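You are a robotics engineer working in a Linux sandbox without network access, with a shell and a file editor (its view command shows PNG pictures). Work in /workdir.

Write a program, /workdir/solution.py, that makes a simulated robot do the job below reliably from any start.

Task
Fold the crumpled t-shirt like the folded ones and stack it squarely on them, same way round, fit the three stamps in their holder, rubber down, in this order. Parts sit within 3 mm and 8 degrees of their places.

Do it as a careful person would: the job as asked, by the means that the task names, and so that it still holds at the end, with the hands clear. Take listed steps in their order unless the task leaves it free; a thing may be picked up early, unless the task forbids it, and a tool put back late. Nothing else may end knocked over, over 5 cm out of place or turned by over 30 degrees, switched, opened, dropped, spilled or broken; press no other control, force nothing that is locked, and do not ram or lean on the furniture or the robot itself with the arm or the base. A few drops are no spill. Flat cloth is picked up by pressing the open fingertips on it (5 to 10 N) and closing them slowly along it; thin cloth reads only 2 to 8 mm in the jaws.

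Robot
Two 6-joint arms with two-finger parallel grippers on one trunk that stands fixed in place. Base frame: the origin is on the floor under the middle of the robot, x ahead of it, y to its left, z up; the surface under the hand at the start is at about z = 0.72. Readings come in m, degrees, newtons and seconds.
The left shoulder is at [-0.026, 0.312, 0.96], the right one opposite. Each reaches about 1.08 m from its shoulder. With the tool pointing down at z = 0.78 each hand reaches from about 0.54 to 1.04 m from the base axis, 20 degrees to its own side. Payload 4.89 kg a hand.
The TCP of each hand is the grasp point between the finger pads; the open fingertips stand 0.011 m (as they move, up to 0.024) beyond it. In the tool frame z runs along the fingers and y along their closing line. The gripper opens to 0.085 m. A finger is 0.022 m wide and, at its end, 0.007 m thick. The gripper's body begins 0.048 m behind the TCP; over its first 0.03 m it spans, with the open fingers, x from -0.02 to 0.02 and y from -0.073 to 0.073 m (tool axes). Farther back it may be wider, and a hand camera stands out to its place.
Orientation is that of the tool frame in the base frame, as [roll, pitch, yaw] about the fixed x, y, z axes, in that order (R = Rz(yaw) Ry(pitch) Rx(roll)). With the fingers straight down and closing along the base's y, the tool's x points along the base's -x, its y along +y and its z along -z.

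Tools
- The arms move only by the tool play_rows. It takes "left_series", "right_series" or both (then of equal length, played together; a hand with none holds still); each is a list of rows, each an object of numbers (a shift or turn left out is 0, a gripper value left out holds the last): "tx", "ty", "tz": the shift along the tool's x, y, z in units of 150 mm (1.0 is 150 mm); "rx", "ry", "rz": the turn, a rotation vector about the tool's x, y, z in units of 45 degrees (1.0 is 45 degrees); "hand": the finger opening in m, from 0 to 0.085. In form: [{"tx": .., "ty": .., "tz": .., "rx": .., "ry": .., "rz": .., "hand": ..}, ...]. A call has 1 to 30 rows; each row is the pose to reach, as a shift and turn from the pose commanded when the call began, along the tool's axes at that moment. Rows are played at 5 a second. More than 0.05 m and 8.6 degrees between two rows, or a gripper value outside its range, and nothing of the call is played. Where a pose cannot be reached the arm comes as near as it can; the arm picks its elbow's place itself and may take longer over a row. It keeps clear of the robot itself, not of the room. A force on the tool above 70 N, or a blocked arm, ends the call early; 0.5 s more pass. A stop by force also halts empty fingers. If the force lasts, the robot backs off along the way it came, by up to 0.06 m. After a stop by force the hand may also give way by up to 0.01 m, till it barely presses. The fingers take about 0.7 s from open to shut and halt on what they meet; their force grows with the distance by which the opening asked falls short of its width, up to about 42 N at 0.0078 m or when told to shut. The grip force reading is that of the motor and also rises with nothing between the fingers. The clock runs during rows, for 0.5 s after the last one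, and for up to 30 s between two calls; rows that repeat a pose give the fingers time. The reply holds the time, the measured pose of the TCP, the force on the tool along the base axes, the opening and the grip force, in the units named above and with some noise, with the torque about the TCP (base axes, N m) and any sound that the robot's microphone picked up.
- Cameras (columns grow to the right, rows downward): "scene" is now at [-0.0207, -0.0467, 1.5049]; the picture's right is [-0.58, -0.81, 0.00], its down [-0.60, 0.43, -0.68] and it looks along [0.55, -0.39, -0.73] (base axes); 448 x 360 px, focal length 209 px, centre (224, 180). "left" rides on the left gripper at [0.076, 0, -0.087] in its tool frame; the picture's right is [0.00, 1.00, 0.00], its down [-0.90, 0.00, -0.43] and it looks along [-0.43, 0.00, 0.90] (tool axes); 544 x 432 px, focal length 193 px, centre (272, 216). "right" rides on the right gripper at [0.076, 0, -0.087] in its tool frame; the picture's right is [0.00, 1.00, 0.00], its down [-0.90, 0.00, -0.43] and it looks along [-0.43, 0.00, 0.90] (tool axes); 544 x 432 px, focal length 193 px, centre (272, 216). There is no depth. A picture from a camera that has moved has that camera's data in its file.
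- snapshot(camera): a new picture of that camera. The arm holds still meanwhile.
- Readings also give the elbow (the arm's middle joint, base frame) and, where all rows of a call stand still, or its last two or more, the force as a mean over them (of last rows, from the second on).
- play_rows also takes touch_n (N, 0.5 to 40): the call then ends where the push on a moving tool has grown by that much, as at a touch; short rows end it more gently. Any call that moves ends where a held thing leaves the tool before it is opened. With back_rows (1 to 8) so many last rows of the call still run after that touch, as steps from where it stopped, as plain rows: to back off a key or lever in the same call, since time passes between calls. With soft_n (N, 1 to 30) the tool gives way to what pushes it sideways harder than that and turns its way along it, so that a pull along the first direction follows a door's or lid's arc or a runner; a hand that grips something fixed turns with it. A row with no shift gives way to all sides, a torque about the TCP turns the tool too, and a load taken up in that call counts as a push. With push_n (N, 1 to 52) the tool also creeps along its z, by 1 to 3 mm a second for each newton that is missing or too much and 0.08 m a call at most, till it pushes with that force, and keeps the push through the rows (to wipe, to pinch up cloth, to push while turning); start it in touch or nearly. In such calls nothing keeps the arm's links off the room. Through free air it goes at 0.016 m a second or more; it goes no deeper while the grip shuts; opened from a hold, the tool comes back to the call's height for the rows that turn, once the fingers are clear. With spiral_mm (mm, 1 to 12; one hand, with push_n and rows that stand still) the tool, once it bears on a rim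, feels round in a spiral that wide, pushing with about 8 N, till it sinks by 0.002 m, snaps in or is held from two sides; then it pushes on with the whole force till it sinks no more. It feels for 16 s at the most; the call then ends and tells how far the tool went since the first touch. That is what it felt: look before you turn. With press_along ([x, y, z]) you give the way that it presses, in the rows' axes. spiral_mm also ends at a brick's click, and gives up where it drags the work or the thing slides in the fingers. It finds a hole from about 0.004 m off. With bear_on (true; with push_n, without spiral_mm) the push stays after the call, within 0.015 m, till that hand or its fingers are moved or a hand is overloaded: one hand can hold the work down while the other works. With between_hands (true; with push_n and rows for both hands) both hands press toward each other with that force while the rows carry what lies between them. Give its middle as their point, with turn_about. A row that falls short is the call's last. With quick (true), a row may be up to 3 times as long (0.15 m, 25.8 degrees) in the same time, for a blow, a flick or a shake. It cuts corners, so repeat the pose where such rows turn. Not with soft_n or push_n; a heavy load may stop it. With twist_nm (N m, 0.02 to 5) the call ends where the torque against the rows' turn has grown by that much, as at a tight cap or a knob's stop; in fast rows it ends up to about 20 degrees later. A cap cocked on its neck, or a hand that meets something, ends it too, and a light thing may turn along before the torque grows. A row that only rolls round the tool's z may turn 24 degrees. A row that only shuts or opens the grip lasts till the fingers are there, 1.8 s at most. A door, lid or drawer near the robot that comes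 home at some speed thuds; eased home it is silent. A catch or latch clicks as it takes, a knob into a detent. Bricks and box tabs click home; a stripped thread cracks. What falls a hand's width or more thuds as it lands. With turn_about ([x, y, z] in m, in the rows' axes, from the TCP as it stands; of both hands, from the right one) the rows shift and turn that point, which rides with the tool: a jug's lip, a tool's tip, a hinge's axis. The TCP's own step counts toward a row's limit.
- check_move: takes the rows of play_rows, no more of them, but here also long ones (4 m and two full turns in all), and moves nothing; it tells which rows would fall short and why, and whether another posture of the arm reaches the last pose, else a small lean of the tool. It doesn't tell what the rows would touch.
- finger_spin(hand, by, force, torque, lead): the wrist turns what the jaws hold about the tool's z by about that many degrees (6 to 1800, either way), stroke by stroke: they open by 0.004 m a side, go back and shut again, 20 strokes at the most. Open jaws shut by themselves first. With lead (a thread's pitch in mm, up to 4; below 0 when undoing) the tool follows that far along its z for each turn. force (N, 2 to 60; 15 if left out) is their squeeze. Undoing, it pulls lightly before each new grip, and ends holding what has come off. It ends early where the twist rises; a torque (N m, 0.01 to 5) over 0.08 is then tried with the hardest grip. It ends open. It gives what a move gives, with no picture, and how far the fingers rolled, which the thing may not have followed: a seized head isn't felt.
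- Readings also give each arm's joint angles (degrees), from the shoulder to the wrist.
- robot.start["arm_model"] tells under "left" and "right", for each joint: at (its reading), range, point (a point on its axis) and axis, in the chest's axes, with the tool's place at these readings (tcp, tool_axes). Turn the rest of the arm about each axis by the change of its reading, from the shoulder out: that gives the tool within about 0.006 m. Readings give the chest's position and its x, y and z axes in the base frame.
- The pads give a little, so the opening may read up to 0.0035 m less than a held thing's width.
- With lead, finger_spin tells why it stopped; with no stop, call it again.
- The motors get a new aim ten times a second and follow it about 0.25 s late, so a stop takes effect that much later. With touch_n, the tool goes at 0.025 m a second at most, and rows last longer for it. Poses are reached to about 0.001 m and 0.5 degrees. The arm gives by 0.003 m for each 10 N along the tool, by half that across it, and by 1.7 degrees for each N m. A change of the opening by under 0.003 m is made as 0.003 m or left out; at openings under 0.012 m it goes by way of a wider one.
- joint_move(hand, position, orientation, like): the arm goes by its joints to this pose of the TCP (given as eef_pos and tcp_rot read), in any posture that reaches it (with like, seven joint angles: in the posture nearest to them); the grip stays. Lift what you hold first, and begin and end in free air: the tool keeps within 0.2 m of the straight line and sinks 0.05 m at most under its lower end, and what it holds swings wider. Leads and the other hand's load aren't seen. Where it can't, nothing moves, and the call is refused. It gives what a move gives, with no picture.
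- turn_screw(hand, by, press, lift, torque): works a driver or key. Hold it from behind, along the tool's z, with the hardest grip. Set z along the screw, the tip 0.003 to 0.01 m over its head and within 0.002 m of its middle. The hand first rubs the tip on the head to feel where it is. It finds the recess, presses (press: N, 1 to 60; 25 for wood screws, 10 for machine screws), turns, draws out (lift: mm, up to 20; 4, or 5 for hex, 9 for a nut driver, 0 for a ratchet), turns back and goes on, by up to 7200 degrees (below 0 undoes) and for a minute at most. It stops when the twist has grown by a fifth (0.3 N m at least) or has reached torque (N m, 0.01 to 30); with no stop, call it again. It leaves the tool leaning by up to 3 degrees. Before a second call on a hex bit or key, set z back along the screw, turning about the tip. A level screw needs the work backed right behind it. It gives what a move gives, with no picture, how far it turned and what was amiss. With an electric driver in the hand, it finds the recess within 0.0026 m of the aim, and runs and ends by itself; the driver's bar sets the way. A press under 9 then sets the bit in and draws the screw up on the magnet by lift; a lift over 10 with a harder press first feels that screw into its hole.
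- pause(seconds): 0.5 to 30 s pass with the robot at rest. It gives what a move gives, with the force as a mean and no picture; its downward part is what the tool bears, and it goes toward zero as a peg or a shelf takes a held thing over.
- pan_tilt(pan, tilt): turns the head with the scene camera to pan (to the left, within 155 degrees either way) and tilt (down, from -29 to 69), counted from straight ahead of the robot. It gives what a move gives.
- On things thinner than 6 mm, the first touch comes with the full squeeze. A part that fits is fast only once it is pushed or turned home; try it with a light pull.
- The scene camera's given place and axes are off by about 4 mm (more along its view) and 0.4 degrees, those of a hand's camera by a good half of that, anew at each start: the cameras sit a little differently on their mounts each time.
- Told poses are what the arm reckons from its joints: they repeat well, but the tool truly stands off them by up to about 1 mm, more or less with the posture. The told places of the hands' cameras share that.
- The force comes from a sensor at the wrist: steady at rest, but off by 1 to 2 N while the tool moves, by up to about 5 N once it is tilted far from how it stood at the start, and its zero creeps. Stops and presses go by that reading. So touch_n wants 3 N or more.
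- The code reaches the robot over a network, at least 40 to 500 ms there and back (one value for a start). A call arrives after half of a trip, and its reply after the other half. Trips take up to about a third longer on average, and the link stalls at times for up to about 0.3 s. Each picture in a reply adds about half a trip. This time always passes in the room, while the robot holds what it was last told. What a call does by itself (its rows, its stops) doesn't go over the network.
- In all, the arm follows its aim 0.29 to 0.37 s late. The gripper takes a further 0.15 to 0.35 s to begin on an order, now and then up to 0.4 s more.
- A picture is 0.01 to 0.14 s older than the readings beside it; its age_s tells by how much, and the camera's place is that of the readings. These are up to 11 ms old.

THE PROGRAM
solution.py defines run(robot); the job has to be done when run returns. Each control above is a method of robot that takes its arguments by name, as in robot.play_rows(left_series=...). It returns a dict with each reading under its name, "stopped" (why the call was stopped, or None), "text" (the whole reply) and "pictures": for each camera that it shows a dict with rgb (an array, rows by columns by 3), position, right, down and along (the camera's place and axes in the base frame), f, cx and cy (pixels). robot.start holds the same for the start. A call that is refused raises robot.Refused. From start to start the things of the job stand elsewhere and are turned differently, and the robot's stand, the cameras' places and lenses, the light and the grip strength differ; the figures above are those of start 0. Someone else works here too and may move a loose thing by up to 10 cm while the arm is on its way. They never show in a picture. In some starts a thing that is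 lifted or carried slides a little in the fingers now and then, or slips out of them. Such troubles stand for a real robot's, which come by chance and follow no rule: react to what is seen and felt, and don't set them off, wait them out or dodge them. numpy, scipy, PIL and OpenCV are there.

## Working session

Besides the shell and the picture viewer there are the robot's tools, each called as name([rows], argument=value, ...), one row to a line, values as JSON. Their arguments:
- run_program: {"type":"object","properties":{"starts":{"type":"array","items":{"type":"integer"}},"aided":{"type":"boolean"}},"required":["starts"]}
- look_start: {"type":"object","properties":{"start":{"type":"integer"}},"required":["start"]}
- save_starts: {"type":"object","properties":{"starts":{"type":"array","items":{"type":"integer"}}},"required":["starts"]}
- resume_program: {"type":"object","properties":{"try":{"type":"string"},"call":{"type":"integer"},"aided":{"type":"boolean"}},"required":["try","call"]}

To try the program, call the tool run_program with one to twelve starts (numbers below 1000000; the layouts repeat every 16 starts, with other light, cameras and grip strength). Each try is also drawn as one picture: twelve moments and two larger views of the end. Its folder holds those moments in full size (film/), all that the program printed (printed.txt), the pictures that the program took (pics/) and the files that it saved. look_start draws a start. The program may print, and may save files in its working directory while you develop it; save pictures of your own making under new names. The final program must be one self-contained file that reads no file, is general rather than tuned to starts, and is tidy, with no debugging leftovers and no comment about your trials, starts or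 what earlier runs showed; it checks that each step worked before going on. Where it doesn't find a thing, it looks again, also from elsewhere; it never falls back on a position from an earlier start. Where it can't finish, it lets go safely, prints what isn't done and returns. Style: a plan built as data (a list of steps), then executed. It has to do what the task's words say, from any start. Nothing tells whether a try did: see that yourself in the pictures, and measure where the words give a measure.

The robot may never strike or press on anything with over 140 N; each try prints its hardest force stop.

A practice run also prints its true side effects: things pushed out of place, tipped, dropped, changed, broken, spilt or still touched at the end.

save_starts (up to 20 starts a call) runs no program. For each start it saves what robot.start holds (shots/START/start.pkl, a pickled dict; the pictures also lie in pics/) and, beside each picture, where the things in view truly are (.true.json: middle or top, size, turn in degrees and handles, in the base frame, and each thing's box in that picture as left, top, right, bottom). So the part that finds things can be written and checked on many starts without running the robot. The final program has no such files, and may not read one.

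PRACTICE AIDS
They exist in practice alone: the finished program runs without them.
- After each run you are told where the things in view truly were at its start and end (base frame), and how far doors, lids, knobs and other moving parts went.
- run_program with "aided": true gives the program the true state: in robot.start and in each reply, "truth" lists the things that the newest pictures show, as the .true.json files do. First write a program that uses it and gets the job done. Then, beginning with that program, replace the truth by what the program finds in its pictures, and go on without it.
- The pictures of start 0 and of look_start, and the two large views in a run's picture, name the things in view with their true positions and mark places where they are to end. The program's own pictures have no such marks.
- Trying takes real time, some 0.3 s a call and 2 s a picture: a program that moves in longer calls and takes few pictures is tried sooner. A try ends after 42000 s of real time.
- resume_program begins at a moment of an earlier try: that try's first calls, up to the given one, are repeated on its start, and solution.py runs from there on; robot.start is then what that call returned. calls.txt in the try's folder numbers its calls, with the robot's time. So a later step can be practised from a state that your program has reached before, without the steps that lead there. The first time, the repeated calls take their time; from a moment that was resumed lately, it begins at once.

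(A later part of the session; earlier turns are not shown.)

```bash
cd /workdir && cat src/e_ways.py src/f_worker.py src/g_find.py
```

```text
# ---------------------------------------------------------------- finding room for the arms
# A track is a row of poses of the closed fingertips, and begins where they take hold. Choices of
# tracks come as an array (choice, track, pose, 6). A way gives each track a hand and its TCP poses.
# A margin is the distance by which something keeps within its limits.

PARKED = {hand: pose((0.34, 0.78 * SIDE[hand]), 1.22, 30 * SIDE[hand]) for hand in HANDS}
AMPLE = 0.06
BETWEEN = 4

Way = namedtuple("Way", "poses margin")


def tracks_at(tracks, places):
    """Tracks given in a thing's own frame, for each of its places."""
    tracks, places = np.asarray(tracks), np.reshape(places, (-1, 1, 1, 3))
    return pose(placed(tracks[..., :2], places), tracks[..., 2], tracks[..., 3] + places[..., 2],
                turned(tracks[..., 4:], places[..., 2]))


def chained(first, choices):
    """The same first part of the tracks before each choice of their second part."""
    first = np.asarray(first)
    return np.concatenate([np.broadcast_to(first, choices.shape[:1] + first.shape), choices], 2)


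def soft_least(*margins):
    margins = np.clip(np.broadcast_arrays(*margins, AMPLE), -1, 1)
    return -0.012 * np.log(np.exp(-margins / 0.012).sum(0))


def filled(hand, poses, pivots=None):
    """The poses with others in between, on arcs round the pivots or else round the arm's foot."""
    facing = 0.0 if pivots is None else 90 * SIDE[hand]
    pivots = np.broadcast_to(ARM_FOOT[hand] if pivots is None else pivots, poses[:, :2].shape)
    out = poses[:, :2] - pivots
    columns = [*pivots.T, norm(out), wrap(bearing(out) - facing) + facing, *poses[:, 2:].T]
    steps = np.arange((len(poses) - 1) * BETWEEN + 1) / BETWEEN
    x, y, radius, angle, *rest = (np.interp(steps, np.arange(len(poses)), column) for column in columns)
    return np.column_stack([np.stack([x, y], -1) + radius[:, None] * heading(angle), *rest])


def arm_margin(room, hand, p):
    """The arm's margin to its limits and to tall things."""
    stretch = posture(hand, p).stretch
    margins = [STRETCH_LIMIT + 0.01 - stretch, stretch - STRETCH_LEAST, 0.002 * (ROLL_LIMIT - abs(roll(hand, p)))]
    if room:
        middles, radii = arm_balls(hand, p)
        beside = np.maximum(room.grid.read(room.tall_distance, middles[..., :2], 1.0), 0)
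        margins.append((np.hypot(beside, np.maximum(middles[..., 2] - TALL_Z, 0)) - radii).min(-1))
    return np.min(margins, 0)


def both_margin(room, poses):
    poses = {**PARKED, **poses}
    apart = arms_apart(poses["left"], poses["right"]) + 0.012
    return np.minimum(apart, np.minimum(*(arm_margin(room, hand, poses[hand]) for hand in HANDS)))


def hand_poses(room, hand, tracks, role, flip, may_lean):
    """One hand's TCP poses for one track of each choice, and their margins."""
    tips = tracks[:, role]
    poses = tips.copy()
    for _ in range(2):
        poses[..., :3] = tips[..., :3] - fingertip(0) * pointing(poses)
        if may_lean:
            poses[:, 1:] = within_reach(hand, poses[:, 1:])
    poses[..., 3] += flip
    if tracks.shape[1] == 2:
        across = wrap(bearing(SIDE[hand] * (tips - tracks[:, 1 - role])) - 90)
        poses[..., 3] = np.unwrap(poses[..., 3] - across, period=360) + across
        poses[..., 3] -= 360 * np.round(roll(hand, poses).mean(-1, keepdims=True) / 360)
    else:
        poses[..., 3] -= 360 * np.round(roll(hand, poses) / 360)
    awkward = 0.0004 * norm(poses[..., 4:] - tips[..., 4:]).max(-1) + 0.00003 * abs(roll(hand, poses)).max(-1)
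    awkward += 0.0001 * abs(np.diff(poses[..., 3])).sum(-1)
    return poses, np.minimum(arm_margin(room, hand, poses).min(-1), AMPLE - awkward)


def ways_for(room, tracks, hands=HANDS, flips=(0, 180), may_lean=True):
    """All choices of tracks, for each way of sharing them out to the hands and of turning these."""
    for order in itertools.permutations(hands, tracks.shape[1]):
        variants = [[hand_poses(room, hand, tracks, role, flip, may_lean) for flip in flips]
                    for role, hand in enumerate(order)]
        for chosen in itertools.product(*variants):
            poses, margins = dict(zip(order, (p for p, _ in chosen))), [margin for _, margin in chosen]
            if len(order) == 2:
                hopeful, apart = np.minimum(*margins) > -0.04, np.full(len(tracks), -0.2)
                apart[hopeful] = arms_apart(poses["left"][hopeful], poses["right"][hopeful]).min(-1) + 0.012
                margins.append(apart)
            yield Way(poses, soft_least(*margins))


def margins_of(room, tracks, places):
    """The best margin that tracks in a thing's own frame have at each of its places."""
    return np.max([way.margin for way in ways_for(room, tracks_at(tracks, places))], 0)


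def best_way(room, tracks, merits=AMPLE, **options):
    """The best way through one of the choices, filled in; merits are other margins of the choices."""
    ways = list(ways_for(room, np.asarray(tracks), **options))
    scores = soft_least([way.margin for way in ways], merits)
    best = (-np.inf, None)
    for index in np.argsort(-scores, axis=None)[:25]:
        variant, choice = np.unravel_index(index, scores.shape)
        poses = {hand: p[choice] for hand, p in ways[variant].poses.items()}
        pivots = sum(poses.values())[:, :2] / 2 if len(poses) == 2 else None
        poses = {hand: filled(hand, p, pivots) for hand, p in poses.items()}
        if options.get("may_lean", True):
            poses = {hand: np.vstack([p[:1], within_reach(hand, p[1:])]) for hand, p in poses.items()}
        margin = both_margin(room, poses).min()
        best = max(best, (min(margin, scores[variant, choice]), Way(poses, margin)), key=lambda pair: pair[0])
    return best[1]


def route(room, here, goals):
    """Rows of poses for both hands through free air: the plainest route that has room."""
    wanted, best = min(0.015, both_margin(room, here), both_margin(room, goals)) - 0.004, (-np.inf, None)
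    for plainest in range(3):
        for height in (0.93, 1.07, 1.25) if room else (1.2,):
            up, over = ({hand: within_reach(hand, raised(p, max(0, height - p[2]))) for hand, p in ends.items()}
                        for ends in (here, goals))
            detours = ([[]],
                       [[{**up, hand: over[hand]}] for hand in HANDS],
                       [[{**up, hand: PARKED[hand]}, {**over, hand: PARKED[hand]}] for hand in HANDS] + [[PARKED]])
            for detour in detours[plainest]:
                stations = [here, up, *detour, over, goals]
                poses = {hand: filled(hand, np.array([station[hand] for station in stations])) for hand in HANDS}
                poses = {hand: np.vstack([within_reach(hand, p[:-1]), p[-1:]]) for hand, p in poses.items()}
                margin = both_margin(room, poses).min()
                if margin > wanted:
                    return poses
                best = max(best, (margin, poses), key=lambda pair: pair[0])
    return best[1]


def legs_of(poses, speed, first=0, last=-1, gaps={}):
    """The legs through filled poses, from one of the original poses to a later one."""
    stations = range(0, len(next(iter(poses.values()))), BETWEEN)
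    return [Leg({hand: p[i + 1] for hand, p in poses.items()}, speed, gaps) for i in range(stations[first], stations[last])]


# ---------------------------------------------------------------- looking and handling

CAMERA_BACK = 0.076
EMPTY_GAP = 0.0006
PINCH_PUSH = 6
VANTAGES = [(0.40, 0.80, 1.28), (0.62, 0.72, 1.22), (0.62, 0.25, 1.25), (0.42, 0.22, 1.28),
            (0.30, 0.90, 1.25), (0.50, 0.50, 1.32), (0.75, 0.45, 1.15)]


class Worker(Arms):
    """The two arms, and what is known of the room and the things in it."""

    def __init__(self, robot):
        super().__init__(robot)
        self.vantages, self.overviews = itertools.cycle(VANTAGES), []
        self.room = self.pile = self.holder = self.flat_places = None
        self.shirt_near = self.shirt_angle = self.cloth = None
        self.way = None

    def travel(self, goals, gaps={}):
        """Takes hands through free air to these poses; a hand that has none is parked."""
        poses = route(self.room, {hand: self.pose(hand) for hand in HANDS}, {**PARKED, **goals})
        self.move(*legs_of(poses, BRISK, 0, 1), *legs_of(poses, FAST, 1, -2, gaps), *legs_of(poses, BRISK, -2, -1, gaps))

    def view(self, hand, middle, z, half, cell):
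        return View(self.snapshot(hand), Grid(middle - half, middle + half, cell), z, self.gap(hand))

    def look(self, middle, height, z=TABLE_Z, half=0.42, cell=0.002, turn=0):
        """A view of the place from the hand that gets over it best."""
        choices = []
        for hand, lean in itertools.product(HANDS, range(0, 60, 5)):
            outwards = unit(middle - ARM_FOOT[hand])
            p = pose(middle, z, bearing(outwards) / 2 + turn, outwards * lean)
            p[:3] -= height * pointing(p)
            choices.append((min(both_margin(self.room, {hand: p}), 0.03) - 0.0003 * lean, hand, p))
        _, hand, p = max(choices, key=lambda choice: choice[0])
        self.travel({hand: p}, {hand: OPEN})
        return self.view(hand, middle, z, half, cell)

    def look_closely(self, middle, z, half, cell, yaw=90.0):
        """Two views from straight above and from opposite sides, so that the camera's errors cancel."""
        choices = []
        for hand, turn in itertools.product(HANDS, range(-75, 91, 15)):
            yaws = yaw + turn + vec(0, 180)
            poses = pose(middle + CAMERA_BACK * heading(yaws), z + 0.115, yaws)
            poses[:, 3] -= 360 * np.round(roll(hand, poses) / 360)
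            choices.append((min(both_margin(self.room, {hand: poses}).min(), 0.03) - 0.0003 * abs(turn), hand, poses))
        _, hand, poses = max(choices, key=lambda choice: choice[0])
        for p in sorted(poses, key=lambda p: abs(p[3] - self.pose(hand)[3])):
            self.travel({hand: p}, {hand: OPEN})
            yield self.view(hand, middle, z, half, cell)

    def pinch(self, way, span=0.04):
        """Presses the open fingertips on the cloth's edge and closes them along it, the inner one resting."""
        todo = {hand: poses[0] for hand, poses in way.poses.items()}
        inwards = {hand: np.append(unit(p[4:]), np.zeros(4)) for hand, p in todo.items()}
        for attempt in range(3):
            down = {hand: raised(p, 0.003 + fingertip(span) - fingertip(0)) + inwards[hand] * (0.008 * attempt - span / 2)
                    for hand, p in todo.items()}
            if attempt == 0:
                self.travel({hand: raised(p, 0.05) for hand, p in down.items()}, dict.fromkeys(todo, span))
                self.move(Leg(down, 0.1))
                self.check_cloth_unmoved(next(iter(todo)))
                self.way, self.cloth = way, None
            else:
                self.move(grip_leg(todo, span), Leg({hand: raised(p, 0.02) for hand, p in down.items()}, GENTLE),
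                          Leg(down, 0.1))
            rest = {hand: self.aim(hand) for hand in todo}
            closing = [Leg({hand: p + inwards[hand] * span / 2 * share for hand, p in rest.items()}, span / 1.1,
                           dict.fromkeys(todo, span * (1 - share))) for share in (1 / 3, 2 / 3, 1)]
            self.play(*[grip_leg(todo, span)] * 3, *closing, grip_leg(todo, 0.0), push_n=PINCH_PUSH)
            todo = {hand: p for hand, p in todo.items() if self.gap(hand) < EMPTY_GAP}
            if not todo:
                return
        raise Setback("the fingers caught no cloth")

    def check_cloth_unmoved(self, hand):
        view = self.view(hand, self.pose(hand)[:2], self.cloth.view.z, 0.09, 0.003)
        depth = self.cloth.grid.read(self.cloth.grid.depth(self.cloth.mask), view.grid.points)
        gone = view.seen & (depth > 0.012) & (view.red_blue > -0.1) & ~(view.red() | view.green())
        come = view.blue() & (depth < -0.03)
        self.unmoved = (view.grid.area(gone), view.grid.area(come))

    def carry(self, *legs):
        """Moves what the hands hold, and makes sure that they still do."""
        self.move(*legs)
        if any(self.gap(hand) < EMPTY_GAP for hand in self.way.poses):
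            raise Setback("it slipped out of the fingers")

    def release(self, by=0.026):
        """Opens the fingers and draws them back along themselves, then up."""
        back, self.way = {hand: self.pose(hand) for hand in self.way.poses}, None
        for p in back.values():
            p[:3] -= 0.04 * pointing(p)
        self.move(Leg({}, gaps={hand: min(self.gap(hand) + by, OPEN) for hand in back}), Leg(back, 0.12),
                  Leg({hand: raised(p, 0.05) for hand, p in back.items()}, BRISK))

    def let_go(self):
        """Takes whatever is still held back along its way, and sets it down where it lay."""
        self.cloth = None
        if not self.way:
            return
        poses = self.way.poses
        off = sum(norm(p[:, :3] - self.pose(hand)[:3]) for hand, p in poses.items())
        back = [Leg({hand: raised(p[i], 0.006) for hand, p in poses.items()}, GENTLE) for i in range(off.argmin(), -1, -1)]
        with contextlib.suppress(Setback):
            if len(back) > 1 and any(self.gap(hand) > EMPTY_GAP for hand in poses):
                self.play(*back)
        with contextlib.suppress(Setback):
            self.release(0.02)


# ---------------------------------------------------------------- steps: looking round

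def survey(work):
    """Maps the tables from several places, and tells the pile from the crumpled shirt."""
    for x, y, z in itertools.islice(work.vantages, 4):
        work.travel({hand: pose((x, y * SIDE[hand]), z) for hand in HANDS}, dict.fromkeys(HANDS, OPEN))
        work.overviews += [View(work.snapshot(hand), ROOM_GRID, TABLE_Z, OPEN) for hand in HANDS]
        if len(work.overviews) == 2:
            work.call("pan_tilt", pan=0, tilt=55)
            work.overviews.append(View(work.snapshot("scene"), ROOM_GRID, TABLE_Z))
    work.room = room = Room(work.overviews)
    if len(room.shirts) < 2:
        raise Setback("the pile and the crumpled shirt are not both in view")
    for pile in room.shirts[:4]:
        with contextlib.suppress(Setback):
            work.pile = find_pile(work, room.middle(pile))
            heap = next(piece for piece in room.shirts if piece is not pile)
            work.shirt_near = room.middle(heap)
            room.settle(pile, heap)
            work.flat_places = places_to_fold(room)
            return
    raise Setback("none of the shirts in view is folded")


def find_pile(work, near):
    """The place of the pile's top shirt."""
    for height in (0.33, 0.42):
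        cloth = Cloth(work.look(near, height, PILE_Z - 0.004, 0.26, 0.0015))
        fit, near = cloth.packet(), cloth.middle
        if cloth.whole:
            break
    if not fit or fit.share < 0.85 or not 0.031 < cloth.area < 0.045:
        raise Setback("the pile is not in view")
    return fit.place


def by_pile(work, points, margin):
    return (abs(unplaced(points, work.pile) + (PACKET_LENGTH / 2, 0)) < margin + vec(PACKET_LENGTH, PACKET_WIDTH) / 2).all(-1)


def find_shirt(work):
    """The shirt as it lies on the table now, or None if it shows nowhere beside the pile."""
    if work.cloth:
        return work.cloth
    elsewhere = [vec(0.55, y) for y in (0.0, 0.5, -0.5, 0.95, -0.95)]
    for near in [work.shirt_near] + sorted(elsewhere, key=lambda spot: norm(spot - work.shirt_near)):
        with contextlib.suppress(Setback):
            for height, turn in ((0.53, 0), (0.53, 0), (0.6, 70)):
                view = work.look(near, height, TABLE_Z + 0.008, turn=turn)
                points = view.grid.points
                work.cloth = Cloth(view, by_pile(work, points, 0.035) | (work.room.clearance(points) < -0.12))
                work.shirt_near = near = work.cloth.middle
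                if work.cloth.whole and norm(near - points.mean((0, 1))) < 0.15:
                    break
        if work.cloth:
            return work.cloth


def find_holder(work):
    """Measures the holder's place and tells which way round it stands."""
    room = work.room
    round_pile = placed((-PACKET_LENGTH / 2, 0) + 0.25 * heading(np.arange(0, 360, 90)), work.pile)
    for near in [room.middle(piece) for piece in room.holders[:3]] + list(round_pile):
        with contextlib.suppress(Setback):
            rough = holder_in(work.look(near, 0.28, RIM_Z, 0.25), near)
            views = work.look_closely(rough[:2], RIM_Z, 0.14, 0.0007, rough[2])
            work.holder = agreed_place([pockets_matched(view, holder_in(view, rough[:2])) for view in views], 360)
            return
    raise Setback("the holder is not in view")


def agreed_place(places, symmetry):
    first, second = places
    turn = wrap(second[2] - first[2], symmetry)
    if norm(second[:2] - first[:2]) > 0.014 or abs(turn) > 10:
        raise Setback("two views disagree")
    return vec(*(first[:2] + second[:2]) / 2, first[2] + turn / 2)


def find_stamp(work, stamp):
    """The stamp's place, and the close views of it."""
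    offsets = [vec(-0.05, 0)] + [radius * heading(angle) for radius in (0.17, 0.33) for angle in range(210, -150, -60)]
    for spot in placed(offsets, (*work.holder[:2], work.pile[2])):
        with contextlib.suppress(Setback):
            overview = work.look(spot, 0.25, TABLE_Z + STAMP_HEIGHT, 0.33, 0.0012)
            for mark in sorted(marks_in(overview, stamp), key=lambda mark: norm(mark - work.holder[:2]))[:2]:
                with contextlib.suppress(Setback):
                    views = list(work.look_closely(mark, TABLE_Z + STAMP_HEIGHT, 0.085, 0.0005))
                    return agreed_place([stamp_in(view, stamp, mark) for view in views], stamp.symmetry), views
    raise Setback(f"the {stamp.name} stamp is not in view")
```

```bash
cd /workdir && cat src/h_spread.py src/i_fold.py
```

```text
# ---------------------------------------------------------------- steps: spreading the shirt out

PINCH_DEPTH = 0.03
ENOUGH = -0.004


def pinch_pose(edge, inwards, depth=PINCH_DEPTH, z=TABLE_Z):
    """Where the fingertips meet when they take an edge; they lean a little towards the cloth."""
    return pose(edge + depth * inwards, z + 0.002, bearing(inwards) - 90, 3 * inwards)


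def lay_track(end, yaw, along, length, lean=30, rest=0.014, drag=0.04, z=TABLE_Z):
    """Lays hanging cloth of this length down by drawing it along; its leading face comes to lie below."""
    behind, leans = vec(length + drag, length + drag - 0.02, 0.07, 0), vec(0, 0, 0.7, 1) * lean
    return pose(end - behind[:, None] * along, z + vec(length + 0.04, length - 0.01, 0.05, rest), yaw,
                -leans[:, None] * along)


def lay_down(work, poses, first):
    """Follows a way that ends with a lay track, and lets go."""
    work.carry(*legs_of(poses, BRISK, first, -4))
    work.move(*legs_of(poses, 0.3, -4, -2), *legs_of(poses, GENTLE, -2))
    work.release()


def draw_out(work, starts, merits, span=0.04):
    """Lifts the shirt by one of these pinches and draws it out over clear table."""
    length = 0.49
    footprint = np.array([(0.04, 0.0)] + [(-x * length, y * (0.06 + 0.06 * x)) for x in (0.3, 0.65, 1) for y in (-1, 0, 1)])
    places, clear = work.room.places(footprint, 1200)
    next_hold = [[pinch_pose(vec(0, 0), vec(-1, 0))], [pinch_pose(vec(-length, 0), vec(1, 0))]]
    fitness = soft_least(clear + 0.02, margins_of(work.room, next_hold, places) - 0.01)
    good = np.argsort(-fitness)[:150]
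    lays = tracks_at([lay_track(vec(0, 0), 90, vec(1, 0), length, lean=20, drag=0.0)], places[good])
    lays[..., 0, 2] += 0.05
    for start, merit in zip(starts, merits):
        lift = pose(start[:2], lays[0, 0, 0, 2], start[3])
        way = best_way(work.room, chained([[start, lift]], lays), fitness[good])
        if min(way.margin, merit) > ENOUGH:
            work.pinch(way, span)
            work.shirt_near = way_middle(way.poses, -3)
            lay_down(work, way.poses, 0)
            return True


def way_middle(poses, first):
    """The middle of the ground that a way covers from one of its original poses on."""
    ends = np.array([p[::BETWEEN][[first, -1], :2] for p in poses.values()])
    return ends.mean((0, 1))


def by_tip(work, cloth):
    """Draws the shirt out by a cuff, or else by whatever stands out."""
    cuff, tips = cloth.find(CUFF), cloth.tips()[:6]
    if cuff.share > 0.92:
        tips = np.vstack([cloth.nearest(cuff.at((-0.108, 0.236))), tips])
    starts = [pinch_pose(tip, unit(cloth.inwards(tip) + unit(cloth.middle - tip)), 0.035) for tip in tips]
    return draw_out(work, starts, work.room.clearance(tips) + 0.03)


def by_ends(work, cloth):
    """Pulls a drawn-out shirt taut between its ends, and lays it down broadside."""
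    ends, length = cloth.ends(), 0.31
    if norm(ends[0] - ends[1]) < 0.38:
        return False
    line = unit(ends[1] - ends[0]) * vec(1, -1)[:, None]
    starts = np.array([pinch_pose(end, unit(cloth.inwards(end) + towards)) for end, towards in zip(ends, line)])
    lifts = pose(starts[:, :2] + 0.015 * line, TABLE_Z + length + 0.08, bearing(line) - 90)
    half = norm(lifts[0, :2] - lifts[1, :2]) / 2
    footprint = np.array([(0.03, y * (half + 0.05)) for y in np.linspace(-1, 1, 5)] + [(-0.17, -0.21), (-0.17, 0.21)]
                         + [(-0.34, y) for y in (-0.14, 0, 0.14)])
    places, clear = work.room.places(footprint, 1500)
    next_hold = [[pinch_pose(vec(-0.33, y), vec(1, 0))] for y in (0.125, -0.125)]
    fitness = soft_least(clear + 0.01, margins_of(work.room, next_hold, places) - 0.01)
    good = np.argsort(-fitness)[:300]
    lays = tracks_at([lay_track(vec(0, side * half), -90 - 90 * side, vec(1, 0), length, 0, 0.012, 0.01)
                      for side in (1, -1)], places[good])
    first = np.stack([starts, lifts], 1)
    way = best_way(work.room, np.vstack([chained(first, lays), chained(first[::-1], lays)]), np.tile(fitness[good], 2))
    if way.margin < ENOUGH:
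        return False
    work.pinch(way)
    work.shirt_near = way_middle(way.poses, -3)
    work.carry(*legs_of(way.poses, BRISK, 0, 1))
    gained = pull_taut(work) - 0.015
    outwards = {hand: unit(way.poses[hand][:, :2] - way.poses[other(hand)][:, :2]) for hand in HANDS}
    lay_down(work, {hand: p + pose(outwards[hand] * gained / 2, 0) for hand, p in way.poses.items()}, 1)
    return True


def pull_taut(work):
    """Draws the hands apart till the cloth between them pulls, and tells how far that was."""
    here = {hand: work.pose(hand) for hand in HANDS}
    apart = {hand: p + pose(0.09 * unit(p[:2] - here[other(hand)][:2]), 0) for hand, p in here.items()}
    work.play(Leg(apart, 0.05), touch_n=3)
    return sum(norm(work.pose(hand)[:2] - p[:2]) for hand, p in here.items())


def by_edge(work, cloth, shape, corner, inwards, length):
    """Lifts the shirt by two corners of one end, and lays it down on its face where it can be folded."""
    fit = cloth.find(shape)
    if fit.share < 0.93 or cloth.area < 0.45 * SHIRT_AREA:
        return False
    face_up = bool(cloth.print) and cloth.print.collarwards @ heading(fit.place[2]) > 0
    along, firsts, lays = vec(-np.sign(inwards[0]), 0), [], []
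    for mirror in ((1, 1), (1, -1)):
        own, own_inwards = corner * mirror, inwards * mirror
        towards = turned(own_inwards, fit.place[2])
        start = pinch_pose(cloth.edge(fit.at(own), towards, 0.015), towards)
        firsts.append([start, pose(start[:2] - 0.08 * turned(along, fit.place[2]), TABLE_Z + length + 0.06, start[3])])
        end = (own + PINCH_DEPTH * own_inwards) * (1, -1 if face_up else 1)
        lays.append(lay_track(end, bearing(own_inwards) - 90 + 180 * face_up, along, length))
    places, fitness = work.flat_places
    way = best_way(work.room, chained(firsts, tracks_at(lays, places)), fitness)
    if way.margin < ENOUGH:
        return False
    work.pinch(way)
    work.shirt_near = way_middle(way.poses, -3)
    lay_down(work, way.poses, 0)
    return True


def by_hem(work, cloth):
    return by_edge(work, cloth, HEM, vec(-SHIRT_LENGTH, 0.125), vec(1, 0), 0.41)


def by_shoulders(work, cloth):
    return by_edge(work, cloth, SHOULDERS, vec(-0.041, 0.122), vec(-0.92, -0.39), 0.37)


def off_pile(work):
    """Draws a shirt that lies on the pile back onto the table."""
    start = pinch_pose(placed(vec(-0.06, 0), work.pile), -heading(work.pile[2]), 0.045, PILE_Z)
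    if not draw_out(work, [start], [AMPLE], 0.06):
        raise Setback("the shirt is out of reach")


def lies_ready(work, cloth, fussy):
    """Whether the shirt lies flat on its face, and where the hands can fold it."""
    if cloth.print or cloth.area < 0.84 * SHIRT_AREA:
        return False
    fit = cloth.find(BODY)
    across = unplaced(cloth.outline, fit.place)[:, 1]
    sleeves_out = min(across.max(), -across.min()) > 0.185
    work.shirt_angle = fit.place[2]
    return fit.share > 0.9 and (not fussy or sleeves_out and folding_margins(work.room, fit.place)[0] > ENOUGH - 0.01)


def spread_shirt(work):
    """Picks the best hold that the shirt offers, again and again, till it lies flat on its face."""
    largest, tried = 0.0, []
    for count in range(12):
        cloth = find_shirt(work)
        if not cloth:
            off_pile(work)
            continue
        if lies_ready(work, cloth, fussy=count < 5):
            return
        if cloth.area > 1.04 * largest:
            largest, tried = cloth.area, []
        holds = (hold for hold in (by_hem, by_shoulders, by_ends, by_tip) if hold not in tried)
        hold = next((hold for hold in holds if hold(work, cloth)), None)
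        if not hold:
            raise Setback("the shirt offers no hold within reach")
        largest, tried = (0.0, []) if hold is by_tip else (largest, tried + [hold])
    raise Setback("the shirt will not lie flat")


# ---------------------------------------------------------------- steps: folding and stacking

CROSS_FOLD_X = -0.222


def fold_track(start, end, rest):
    """From a pinch in an arc over to the end, the fingers leaning back onto the fold."""
    over, t = end - start[:2], np.linspace(0.25, 1, 4)
    turn = 2 * wrap(bearing(over) - bearing(start[4:]))
    heights = 0.004 + (rest - 0.004) * t + 0.4 * norm(over) * np.sin(np.pi * t)
    return np.vstack([start, pose(start[:2] + np.outer(1 - np.cos(np.pi * t), over / 2), TABLE_Z + heights,
                                  start[3] + turn * t, np.outer(-30 * t, unit(over)))])


def side_tracks(outline, side):
    """Tracks that fold in the sleeve and the hem's corner of an outline, where these stand out on this side."""
    x, y = outline[:, 0], side * outline[:, 1]
    line = np.interp(x, *np.transpose(FOLDED_SIDE[:-3:-1]))
    tracks = []
    for zone in (x > -0.25, x < -0.38):
        beyond = np.where(zone, y - line, -1)
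        if beyond.max() > 0.013:
            edge_x = x[beyond > beyond.max() - 0.02].mean()
            i = np.argmax(beyond - 10 * abs(x - edge_x) - (beyond < beyond.max() - 0.03))
            start = pinch_pose(outline[i], vec(0, -side), min(PINCH_DEPTH, 0.005 + beyond[i] / 2))
            end_y = min(2 * line[i] - side * start[1] + 0.004, side * start[1] - 0.03)
            tracks.append(fold_track(start, vec(min(x[i], -0.1), side * end_y), 0.018))
    return tracks


def collar_edges(outline, offsets):
    """The points of an outline's collar end that lie so far from its middle line."""
    return [outline[np.argmin(abs(outline[:, 1] - y) + (outline[:, 0] < -0.1))] for y in offsets]


def cross_tracks(outline, offsets):
    """Tracks that fold the collar end over the hem end."""
    tracks = []
    for edge, y in zip(collar_edges(outline, offsets), offsets):
        start = pinch_pose(edge, vec(-1, 0))
        tracks.append(fold_track(start, vec(2 * CROSS_FOLD_X - start[0] + 0.004, start[1]), 0.026))
        tracks[-1][1:, 5] -= 6 * np.sign(y)
    return tracks


def folding_margins(room, places):
    folds = side_tracks(FLAT[0], 1), side_tracks(FLAT[0], -1), cross_tracks(STRIP[0], (0.068, -0.068))
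    return np.min([margins_of(room, tracks, places) for tracks in folds], 0)


def places_to_fold(room):
    """The best places for the flat shirt, and their margins."""
    footprint = np.vstack([FLAT[0][::5], [(0.03, 0), (-0.46, 0.14), (-0.46, -0.14)]])
    places, clear = room.places(footprint, 1500)
    fitness = soft_least(clear + 0.01, folding_margins(room, places) - 0.005)
    good = np.argsort(-fitness)[:250]
    return places[good], fitness[good]


def shirt_as(work, *shapes):
    """The shirt's place, and its outline in its own frame; it has to have one of these shapes."""
    cloth = find_shirt(work)
    fits = [cloth.find(shape, work.shirt_angle + np.arange(-30, 31, 5)) for shape in shapes] if cloth else []
    fit = max(fits, key=lambda fit: fit.share, default=None)
    if not fit or fit.share < 0.6:
        raise Spoilt("the shirt has lost its shape")
    work.shirt_angle = fit.place[2]
    return fit.place, unplaced(cloth.outline, fit.place)


def fold_over(work, place, *choices):
    """Folds along the first of these sets of tracks that the hands can follow."""
    for tracks in choices:
        way = best_way(work.room, tracks_at(tracks, place))
        if way.margin > ENOUGH:
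            work.pinch(way)
            work.move(*legs_of(way.poses, GENTLE))
            work.release()
            return
    raise Spoilt("the shirt lies out of reach")


def fold_side(work, side, before, after):
    """Folds one side in, and again whatever of it still stands out."""
    for folds in range(4):
        place, outline = shirt_as(work, before, after)
        tracks = side_tracks(outline, side)
        if not tracks:
            return
        if folds < 3:
            fold_over(work, place, tracks, tracks[:1], tracks[1:] or tracks)
    raise Spoilt("a side of the shirt still stands out")


def fold_across(work):
    """Folds the collar end over the hem end, which brings the collar and the print on top."""
    if not is_packet(find_shirt(work)):
        place, outline = shirt_as(work, STRIP)
        fold_over(work, place, cross_tracks(outline, (0.068, -0.068)), cross_tracks(outline, (0.0,)))
        work.shirt_near = placed(vec(1.5 * CROSS_FOLD_X, 0), place)
        if not is_packet(find_shirt(work)):
            raise Spoilt("the folded shirt is not neat")


def is_packet(cloth):
    fit = cloth and cloth.packet()
    return bool(fit) and fit.share > 0.6 and 0.03 < cloth.area < 0.047


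def carry_to_pile(work, cloth, z):
    """Lifts the folded shirt by its collar end, with both hands if they reach, and lays it on the pile."""
    place, depth = cloth.packet().place, 0.045
    outline = unplaced(cloth.outline, place)
    for offsets in ((0.06, -0.06), (0.0,)):
        firsts, lays = [], []
        for edge, y in zip(collar_edges(outline, offsets), offsets):
            start = pinch_pose(edge, vec(-1, 0), depth, z)
            firsts.append([start, pose(start[:2] - (0.12, 0), PILE_Z + 0.26, start[3])])
            lays.append(lay_track(start[:2] + (0.015, 0), start[3], vec(1, 0), 0.18, 25, 0.016, 0.01, PILE_Z))
            lays[-1][:2, 4] -= 15
            lays[-1][:, 5] -= 6 * np.sign(y)
        way = best_way(work.room, np.concatenate([tracks_at(firsts, place), tracks_at(lays, work.pile)], 2))
        if way.margin > ENOUGH:
            work.cloth = cloth
            work.pinch(way, 0.06)
            work.carry(*legs_of(way.poses, GENTLE, 0, 1), *legs_of(way.poses, 0.3, 1, 2))
            work.move(*legs_of(way.poses, 0.15, 2))
            work.release()
            return
    raise Spoilt("the folded shirt lies out of reach")


def stack_shirt(work):
    """Lays the folded shirt on the pile, and lays it anew if it is not square with it."""
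    cloth, z = find_shirt(work), TABLE_Z
    if not is_packet(cloth):
        raise Spoilt("the shirt has come unfolded")
    middle = placed(vec(-PACKET_LENGTH / 2, 0), work.pile)
    work.pile = find_pile(work, middle)
    for _ in range(3):
        carry_to_pile(work, cloth, z)
        cloth, z = Cloth(work.look(middle, 0.33, PILE_Z + 0.015, 0.3, 0.0015)), PILE_Z
        if not is_packet(cloth):
            raise Spoilt("the shirt has come unfolded")
        place = cloth.packet().place
        corners = vec(0, -PACKET_LENGTH)[:, None] * (1, 0)
        if norm(placed(corners, place) - placed(corners, work.pile)).max() < 0.02:
            return
    raise Spoilt("the shirt does not lie squarely on the pile")
```

```bash
cd /workdir && cat src/j_stamps.py src/k_plan.py dev/dbg.py dev/mock.py dev/mockall.sh dev/build.sh dev/lib.py
```

```text
# ---------------------------------------------------------------- steps: fitting the stamps

TIP_HEIGHT = 0.016
FINGER_PLAY = 0.014


def room_for_grip(work, views, stamp, place, yaw, width):
    """The margin of the open fingers to what stands round the stamp, and of the gripper's body to the pile."""
    grid = views[0].grid
    standing = sum(view.blue() | view.wooden() & ~view.orange() for view in views) == len(views)
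    own = abs(unplaced(grid.points, place)) < np.ptp(stamp.shape[0], axis=0) / 2 + 0.004
    fingers = [(x, side * (width + FINGER_PLAY + y) / 2) for x in (-0.011, 0, 0.011) for y in (0, 0.022) for side in (1, -1)]
    free = -grid.read(grid.depth(grid.opened(standing & ~own.all(-1), 0.003)), placed(fingers, (*place[:2], yaw)), -1)
    body = placed([(x, y) for x in (-0.08, 0.02) for y in (-0.07, 0, 0.07)], (*place[:2], yaw))
    return 2 * min(free.min(), 0.02) - 0.01 * by_pile(work, body, 0.01).sum()


def way_to_pocket(work, stamp, place, views):
    """The best way from a grip on the stamp down into its pocket."""
    pocket = placed(stamp.pocket, work.holder)
    on_holder = (abs(unplaced(place[:2], work.holder)) < HOLDER_SIZE / 2).all()
    past_pile = by_pile(work, np.linspace(place[:2], pocket, 20), 0.035).any()
    tips = TIP_HEIGHT + vec(RIM_Z if on_holder else TABLE_Z, *[PILE_Z + (0.07 if past_pile else 0.003)] * 2,
                            RIM_Z + 0.005, POCKET_Z)
    tracks, merits = [], []
    for angle, width in stamp.widths.items():
        merit = room_for_grip(work, views, stamp, place, place[2] + angle, width)
        for turn in np.arange(0, 360, stamp.symmetry):
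            yaws = angle + vec(place[2], place[2], *[work.holder[2] + turn] * 3)
            tracks.append([pose([place[:2]] * 2 + [pocket] * 3, tips + fingertip(width) - fingertip(0), yaws)])
            merits.append(merit)
    way = best_way(work.room, tracks, vec(*merits), may_lean=False)
    if way.margin < ENOUGH - 0.02:
        raise Setback(f"the {stamp.name} stamp is out of reach")
    return way


def grip_stamp(work, stamp, place, way):
    (hand, poses), = way.poses.items()
    width = stamp.widths[min(stamp.widths, key=lambda angle: abs(wrap(poses[0, 3] - place[2] - angle, 180)))]
    work.travel({hand: raised(poses[0], 0.045)}, {hand: width + FINGER_PLAY})
    mark_near(work.view(hand, place[:2], TABLE_Z + STAMP_HEIGHT, 0.04, 0.001), stamp, place[:2], 0.009)
    work.move(Leg({hand: raised(poses[0], 0.022)}, 0.1))
    if cut_short(work.play(Leg({hand: poses[0]}, 0.03), touch_n=7)):
        raise Setback("a finger met something beside the stamp")
    work.way = way
    work.move(grip_leg([hand], width - 0.01))
    if abs(work.gap(hand) + 0.001 - width) > 0.004:
        raise Setback(f"the fingers do not hold the {stamp.name} stamp squarely")


def lower_into_pocket(work, way):
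    """Sets the stamp down in its pocket, and feels round for that if it comes to rest on the rim."""
    (hand, poses), = way.poses.items()
    work.carry(*legs_of(way.poses, 0.1, 0, 1), *legs_of(way.poses, GENTLE, 1, 2), *legs_of(way.poses, 0.1, 2, 3))
    work.play(Leg({hand: raised(poses[-1], -0.006)}, 0.015), touch_n=5)
    if work.pose(hand)[2] > poses[-1, 2] + 0.003:
        work.play(Leg({hand: work.aim(hand)}), push_n=12, spiral_mm=5)
    if work.gap(hand) < EMPTY_GAP or work.pose(hand)[2] > poses[-1, 2] + 0.004:
        raise Setback("the stamp does not go into its pocket")
    work.release(FINGER_PLAY)


def pressed_home(work, stamp, hand):
    """Presses on the stamp in its pocket with shut fingers, and tells whether its top is as low as it should be."""
    seated = pose(placed(stamp.pocket, work.holder), POCKET_Z + STAMP_HEIGHT + fingertip(0), work.pose(hand)[3])
    work.move(Leg({hand: raised(seated, 0.04)}, GENTLE), grip_leg([hand], 0.0), Leg({hand: raised(seated, 0.012)}, 0.1))
    work.play(Leg({hand: raised(seated, -0.008)}, 0.015), touch_n=8)
    height = work.pose(hand)[2] - seated[2]
    work.move(Leg({hand: raised(seated, 0.05)}, GENTLE))
    return abs(height) < 0.003


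def fit_stamp(work, stamp):
    place, views = find_stamp(work, stamp)
    way = way_to_pocket(work, stamp, place, views)
    grip_stamp(work, stamp, place, way)
    lower_into_pocket(work, way)
    if not pressed_home(work, stamp, *way.poses):
        raise Setback(f"the {stamp.name} stamp does not sit in its pocket")


# ---------------------------------------------------------------- the plan

Step = namedtuple("Step", "name action arguments needs attempts", defaults=((), None, 4))

PLAN = [
    Step("survey the tables", survey, attempts=3),
    Step("spread the shirt out on its face", spread_shirt, needs="survey the tables", attempts=8),
    Step("fold in one side", fold_side, (1, BODY, HALF_OPEN), "spread the shirt out on its face"),
    Step("fold in the other side", fold_side, (-1, HALF_OPEN, STRIP), "fold in one side"),
    Step("fold the collar end over", fold_across, needs="fold in the other side"),
    Step("stack the shirt on the pile", stack_shirt, needs="fold the collar end over"),
    Step("measure the holder", find_holder, needs="survey the tables", attempts=2),
    *(Step(f"fit the {stamp.name} stamp", fit_stamp, (stamp,), "measure the holder", 6) for stamp in STAMPS),
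    Step("take the hands clear", Worker.travel, ({},), attempts=2),
]
REDO_FROM = 1


def run(robot):
    work, done, failures, index = Worker(robot), {None}, Counter(), 0
    while index < len(PLAN):
        step = PLAN[index]
        if step.needs not in done or failures[step.name] >= step.attempts:
            index += 1
            continue
        try:
            step.action(work, *step.arguments)
            done.add(step.name)
            index += 1
        except Setback as setback:
            print(f"{step.name}: {setback}")
            failures[step.name] += 1
            work.let_go()
            if isinstance(setback, Spoilt) and failures[step.name] < step.attempts:
                done -= {later.name for later in PLAN[REDO_FROM:]}
                index = REDO_FROM
    missing = [step.name for step in PLAN if step.name not in done]
    print("Not done: " + "; ".join(missing) if missing else "All steps are done.")

# ---- dev harness
import time, json, traceback, inspect
LOG=open('log.txt','w')
np.set_printoptions(precision=3,suppress=True,linewidth=200)
def log(*a,**k): print(*a,file=LOG,flush=True)
HEAPS={0:(.462,-.886),1:(.362,-.058),2:(.385,-.039),3:(.429,-.774),4:(.363,-.822),5:(.376,-.895),6:(.852,-.318),7:(.39,-.868),8:(.392,-.117),9:(.364,-.062),10:(.344,-.027),11:(.424,-.176),12:(.462,-.009),13:(.355,-.019),14:(.41,-.075),15:(.326,-.047)}
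SKIP={'play_rows','f','call','snapshot','view','play','move','travel','run','run0','<module>','<listcomp>','<genexpr>','<lambda>','where','w'}
def where(n=2):
    f=inspect.currentframe().f_back; out=[]
    while f and len(out)<n and f.f_code.co_name not in('run0','run'):
        if f.f_code.co_name not in SKIP: out.append(f.f_code.co_name)
        f=f.f_back
    return '-'.join(out[::-1])
class Spy:
    def __init__(s,robot):
        s.r=robot; s.start=robot.start; s.Refused=robot.Refused; s.n=0; s.true={}; s.note(s.start); s.last=s.start
    def note(s,r):
        for t in r.get('truth',[]):
            if t['name']=='folded blue t-shirt' and t['centre'][2]<.74: continue
            s.true[t['name']]=t
    def layout(s):
        c=s.true['blue t-shirt']['centre'][:2]; return min(HEAPS,key=lambda k:norm(vec(*HEAPS[k])-c))
    def __getattr__(s,name):
        def f(**k):
            t=time.time()
            try: r=getattr(s.r,name)(**k)
            except s.Refused as e: log('REFUSED',name,e); raise
            s.n+=1; s.note(r)
            if 'left_eef_pos' in r: s.last=r
            if name=='check_move': return r
            if name=='snapshot':
                sh=s.true.get('blue t-shirt'); tag=where()
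                log(s.n,'snap',k['camera'],tag,*([sh.get('lies_open'),sh.get('top_z')] if sh else []))
                p=dict(r['pictures'][k['camera']]); fn='s%03d_%s_%s'%(s.n,k['camera'],tag)
                cv2.imwrite(fn+'.png',p.pop('rgb')[:,:,::-1]); p={a:np.array(b).tolist() for a,b in p.items()}
                if sh and 'own_corners' in sh: p['own']=sh['own_corners']+[sh['neck']]
                p['gap']=s.last.get(k['camera']+'_finger_gap',0); p['joints']=[s.last[h+'_eef_pos']+s.last[h+'_tcp_rot'] for h in HANDS]; json.dump(s.true,open('true%03d.json'%s.n,'w'))
                json.dump(p,open(fn+'.json','w')); return r
            log(s.n,where(1),*['%s=%s'%(a.replace('_series','')[:5],b if 'series' not in a else len(b)) for a,b in k.items() if a!='quick'],'real %.0f'%(time.time()-t),'t',r.get('t'),(r.get('stopped') or '')[:110],
              *['%s %s F%s g%s/%s'%(h[0],r.get(h+'_eef_pos'),r.get(h+'_contact_force'),r.get(h+'_finger_gap'),r.get(h+'_grasp_force')) for h in HANDS if h+'_series' in k])
            extra=[l for l in r['text'].split('\n') if l and not l.startswith(('t:','left_','right_','chest','head','left joints','right joints','stopped in'))]
            if extra: log('     ',extra)
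            return r
        return f
def traced(fn,show):
    def w(*a,**k):
        t=time.process_time(); r=fn(*a,**k); log('  #',where(1),fn.__name__,show(r,*a),'cpu %.1f'%(time.process_time()-t)); return r
    return w
def why(room,poses):
    P={**PARKED,**poses}; T={'apart':arms_apart(P['left'],P['right'])+.012}
    for h,p in poses.items():
        st=posture(h,p).stretch; m,r=arm_balls(h,p); b=np.maximum(room.grid.read(room.tall_distance,m[...,:2],1.),0)
        T.update({h[0]+'far':STRETCH_LIMIT+.01-st,h[0]+'near':st-STRETCH_LEAST,h[0]+'roll':.002*(ROLL_LIMIT-abs(roll(h,p))),h[0]+'tall':(np.hypot(b,np.maximum(m[...,2]-TALL_Z,0))-r).min(-1)})
    return ','.join('%s@%.1f:%.0f'%(k,T[k].argmin()/BETWEEN,T[k].min()*1000) for k in sorted(T,key=lambda k:T[k].min())[:2])
best_way=traced(best_way,lambda r,room,*a:'%.3f %s %s'%(r.margin,why(room,r.poses),{h:(p[0,:4].round(2).tolist(),p[-1].round(2).tolist()) for h,p in r.poses.items()}))
Cloth.find=traced(Cloth.find,lambda r,c,sh,*a:'%s %.2f %s area %.2f print %s'%([k for k,v in globals().items() if v is sh],r.share,r.place,c.area/SHIRT_AREA,bool(c.print)))
Cloth.packet=traced(Cloth.packet,lambda r,c:r and '%.2f %s area %.4f'%(r.share,r.place,c.area))
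Worker.check_cloth_unmoved=traced(Worker.check_cloth_unmoved,lambda r,w,h:vec(*w.unmoved)*1e4)
agreed_place=traced(agreed_place,lambda r,p,s:'%s from %s'%(r.round(4).tolist(),np.round(p,4).tolist()))
places_to_fold=traced(places_to_fold,lambda r,*a:'%s %s'%(r[0][0],r[1][[0,20,-1]]))
run0=run; print0=print
def print(*a,**k):
    if 'file' not in k: log('PRINT',*a)
    print0(*a,**k)
def setup(spy): pass
def run(robot):
    global SPY
    SPY=Spy(robot)
    try: setup(SPY); run0(SPY)
    except Exception: log(traceback.format_exc()); print0('CRASH')
# kinematic mock with a scripted shirt. usage: mock.py layout
import sys,pickle,json,os,glob
L=int(sys.argv[1]); os.makedirs(f'/workdir/tmp/mock{L}',exist_ok=True); os.chdir(f'/workdir/tmp/mock{L}')
exec(compile(open('/workdir/solution.py').read(),'/workdir/solution.py','exec'))
def load(f):
    p={k:np.array(v) if isinstance(v,list) else v for k,v in json.load(open(f[:-4]+'.json')).items()}; p['rgb']=cv2.imread(f)[:,:,::-1].copy(); return p
SV=sorted(glob.glob(f'/workdir/runs/009_start{L}/s*sv*.png')); VIEWS=[View(load(f),ROOM_GRID,TABLE_Z,None if 'scene' in f else .085) for f in SV]
Room0=Room; ROOM=Room0(VIEWS); Room=lambda v:ROOM
T={}
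for f in glob.glob(f'/workdir/shots/{L}/pics/*.true.json'):
    for t in json.load(open(f))['things']:
        if not(t['name'].startswith('folded') and t['centre'][2]<.74): T[t['name']]=t
for f in glob.glob(f'/workdir/runs/009_start{L}/true*.json'): T.update(json.load(open(f)))
t=T.get('folded blue t-shirt') if L!=6 else dict(centre=[.35,.2],yaw=-45); PC=vec(*t['centre'][:2],t['yaw']+90); PILE=vec(*placed(vec(.107,0),PC),PC[2])
HOLD=vec(*ROOM.middle(ROOM.holders[0]),PC[2]); ST={s.name:vec(*T[s.name+' stamp']['centre'][:2],T[s.name+' stamp']['yaw']+90) if s.name+' stamp' in T else vec(*placed(vec(-.1,s.pocket[1]),HOLD),20) for s in STAMPS}
hp=load(glob.glob('/workdir/runs/007_start2/s*heap*.png')[0]); c=vec(*HEAPS[2]); HEAP=Cloth(View(hp,Grid(c-.2,c+.2,.002),.728,.085)).outline-c
o=T['blue t-shirt']; full=lambda a,b:pattern(a,b)[0]
SH=dict(poly=HEAP,place=vec(*HEAPS[L],bearing(vec(*o['own_corners'][3][:2])-HEAPS[L])-bearing(hp['own'][3,:2]-c)),pr=None,n=0)
class Mock:
    class Refused(Exception): pass
    def __init__(s):
        s.start=pickle.load(open(f'/workdir/shots/{L}/start.pkl','rb')); s.st=dict(s.start); s.st['text']=''; s.st['t']=0; s.start['truth']=list(T.values()); s.held=None
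    def pan_tilt(s,**k): return dict(s.st)
    def snapshot(s,camera):
        if camera=='scene': return dict(pictures=s.start['pictures'],text='')
        R=Rotation.from_euler('xyz',s.st[camera+'_tcp_rot'],degrees=True).as_matrix()
        p=dict(position=s.st[camera+'_eef_pos']+R@[.076,0,-.087],right=R@[0,1,0],down=R@[-.9025,0,-.4307],along=R@[-.4307,0,.9025],f=192.7,cx=272,cy=216)
        im=np.full((432,544,3),(200,186,156),np.uint8)
        def fill(q,z,col): cv2.fillPoly(im,[(np.stack(project(p,q,z),-1).clip(-2000,2000)*16).round().astype('i4')],col,cv2.LINE_AA,4)
        def pr(pl,z):
            for y,r,col in ((.049,.02,(220,70,70)),(0,.024,(240,240,230)),(-.049,.014,(50,130,90))): fill(placed(circle(2*r)[0]+(0,y),pl),z,col)
        B=(105,146,158); fill(placed(PACKET[0],PILE),.758,B); pr(vec(*placed(vec(-.138,0),PILE),PILE[2]),.758)
        z=SH.get('z',.728); fill(placed(SH['poly'],SH['place']),z,B)
        if SH['pr'] is not None: pr(vec(*placed(vec(*SH['pr'][:2]),SH['place']),SH['place'][2]+SH['pr'][2]),z)
        fill(placed(rectangle(*HOLDER_SIZE)[0],HOLD),RIM_Z,(230,140,68))
        for st in STAMPS: fill(placed(st.shape[0]+st.pocket,HOLD),RIM_Z,(190,116,56))
        for st,col in zip(STAMPS,((220,80,70),(230,205,70),(70,130,95))): fill(placed(st.shape[0],ST[st.name]),.752,(205,160,100)); fill(placed(circle(.014)[0],ST[st.name]),.752,col)
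        p['rgb']=im; return dict(pictures={camera:p},text='')
    def play_rows(s,**k):
        a=Arms(s); a.readings=s.st; R0={h:Rotation.from_euler('xyz',s.st[h+'_tcp_rot'],degrees=True) for h in HANDS}; p0={h:vec(*s.st[h+'_eef_pos']) for h in HANDS}
        hs=[h for h in HANDS if h+'_series' in k]; n=len(k[hs[0]+'_series']); assert n<=30; s.st['t']=round(s.st['t']+n*.2+1,1); w=where(1)
        for i in range(n):
            for h in hs:
                v=np.array([[0]*6]+[list(r.values())[:6] for r in k[h+'_series']]); d=v[i+1]-v[i]; q=3 if k.get('quick') else 1
                assert (Rotation.from_rotvec(v[i,3:]*45,degrees=True).inv()*Rotation.from_rotvec(v[i+1,3:]*45,degrees=True)).magnitude()<.15*q and norm(d[:3])*.15<=.05*q,(d,q)
                s.st[h+'_eef_pos']=(p0[h]+R0[h].apply(v[i+1,:3]*.15*(.2 if w=='pull_taut' else .6 if 'touch_n' in k and w!='grip_stamp' else 1))).round(4).tolist(); s.st[h+'_tcp_rot']=(R0[h]*Rotation.from_rotvec(v[i+1,3:]*45,degrees=True)).as_euler('xyz',degrees=True).tolist()
                if 'hand' in k[h+'_series'][i]: s.st[h+'_finger_gap']=max(.004,k[h+'_series'][i]['hand']+.009*(w=='grip_stamp'))
                p=a.pose(h); st=posture(h,p).stretch
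                if st>.815 or st<.16 or abs(roll(h,p))>168: log('WARN',h,i,p,st,roll(h,p))
            ap=arms_apart(a.pose('left'),a.pose('right'))
            if ap<-.015: log('WARN apart',i,ap)
        return dict(s.st)
rel0=Worker.release
def release(w,*a):
    who=where(4); P=w.way.poses; E=np.array([p[-1] for p in P.values()]); S=np.array([p[-1-3*BETWEEN] for p in P.values()]); d=unit((E-S).mean(0)[:2]); m=E[:,:2].mean(0); ang=bearing(d)
    if 'draw_out' in who: SH.update(poly=np.array([(.02,.01),(-.15,.07),(-.47,.08),(-.46,-.08),(-.15,-.04),(.02,-.01)]),place=vec(*m,ang),pr=(-.23,.01,90),z=.728)
    elif 'by_ends' in who: SH.update(poly=np.vstack([[(-.105,0)],OPEN_SIDE[5:],np.multiply(OPEN_SIDE[:4:-1],(1,-1))]),place=vec(*(m+.11*d),ang),pr=(-.14,0,0))
    elif 'by_edge' in who: SH.update(poly=FLAT[0],place=vec(*(m-.395*d),ang+180),pr=None)
    elif 'fold_side' in who: SH['n']+=1; SH.update(poly=full(FOLDED_SIDE,OPEN_SIDE) if SH['n']==1 else STRIP[0])
    elif 'fold_across' in who: SH.update(poly=PACKET[0],place=vec(*placed(vec(-.44,0),SH['place']),SH['place'][2]+180),pr=(-.15,0,0))
    elif 'carry_to' in who: SH.update(place=PILE,z=.777)
    rel0(w,*a)
Worker.release=release
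t=time.time(); run(Mock()); print0('time',time.time()-t)
cd /workdir; printf '%s\n' ${@:-0 1 3 4 5 6 8 9 10 11 13 14} | xargs -P2 -I{} sh -c 'python dev/mock.py {} > tmp/mock{}.out 2>&1'
for L in ${@:-0 1 3 4 5 6 8 9 10 11 13 14}; do echo "== $L $(grep places_to tmp/mock$L/log.txt | cut -c26-80) $(grep best_way tmp/mock$L/log.txt | awk '{printf "%s:%s ",substr($2,1,5),$4*1000}') $(grep -c WARN tmp/mock$L/log.txt)W t=$(grep -o ' t [0-9.]*' tmp/mock$L/log.txt | tail -1)"; grep -E 'PRINT|Error' tmp/mock$L/log.txt | grep -v 'All steps' | uniq | head -4 | cut -c1-150; done
#!/bin/sh
cd /workdir; cat src/*.py "$@" > solution.py; python -c "import ast;ast.parse(open('solution.py').read())"; wc -l solution.py
import glob,json,sys,pickle,os,time
for f in sorted(glob.glob('/workdir/src/*.py')): exec(compile(open(f).read(),f,'exec'))
np.set_printoptions(precision=4,suppress=True,linewidth=200)
def load(f):
    p={k:np.array(v) if isinstance(v,list) else v for k,v in json.load(open(f[:-4]+'.json')).items()}; p['rgb']=cv2.imread(f)[:,:,::-1].copy(); return p
def shot(run,s,pat): return sorted(glob.glob(f'/workdir/runs/{run:03d}_start{s}/s*{pat}*.png'))
def truth(f): return json.load(open(os.path.dirname(f)+'/true'+os.path.basename(f)[1:4]+'.json'))
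def up(im,k=1): 
    im=np.ascontiguousarray(np.clip(im,0,255).astype('u1')[::-1,::-1])
    if im.ndim==2: im=np.dstack([im]*3)
    return cv2.resize(im,None,fx=k,fy=k,interpolation=cv2.INTER_NEAREST if k>=1 else cv2.INTER_AREA)
def px(g,p,k=1):
    n=np.array(g.points.shape[:2]); i=(n-.5-(np.asarray(p)-g.low)/g.cell)*k
    return np.round(i[...,::-1]).astype(int)
def dots(im,g,pts,col,k=1,r=1):
    for q in px(g,np.reshape(pts,(-1,2)),k): cv2.circle(im,(int(q[0]),int(q[1])),r,col,-1)
def label(im,t,y=14): cv2.putText(im,t,(3,y),0,.45,(0,0,0),3); cv2.putText(im,t,(3,y),0,.45,(255,255,0),1); return im
def save(ims,cols,out='/workdir/tmp/a.png'):
    H=max(i.shape[0] for i in ims); W=max(i.shape[1] for i in ims)
    ims=[cv2.copyMakeBorder(i,0,H-i.shape[0],0,W-i.shape[1],0) for i in ims]
    while len(ims)%cols: ims.append(ims[0]*0)
    cv2.imwrite(out,np.vstack([np.hstack(ims[i:i+cols]) for i in range(0,len(ims),cols)])[:,:,::-1])
```

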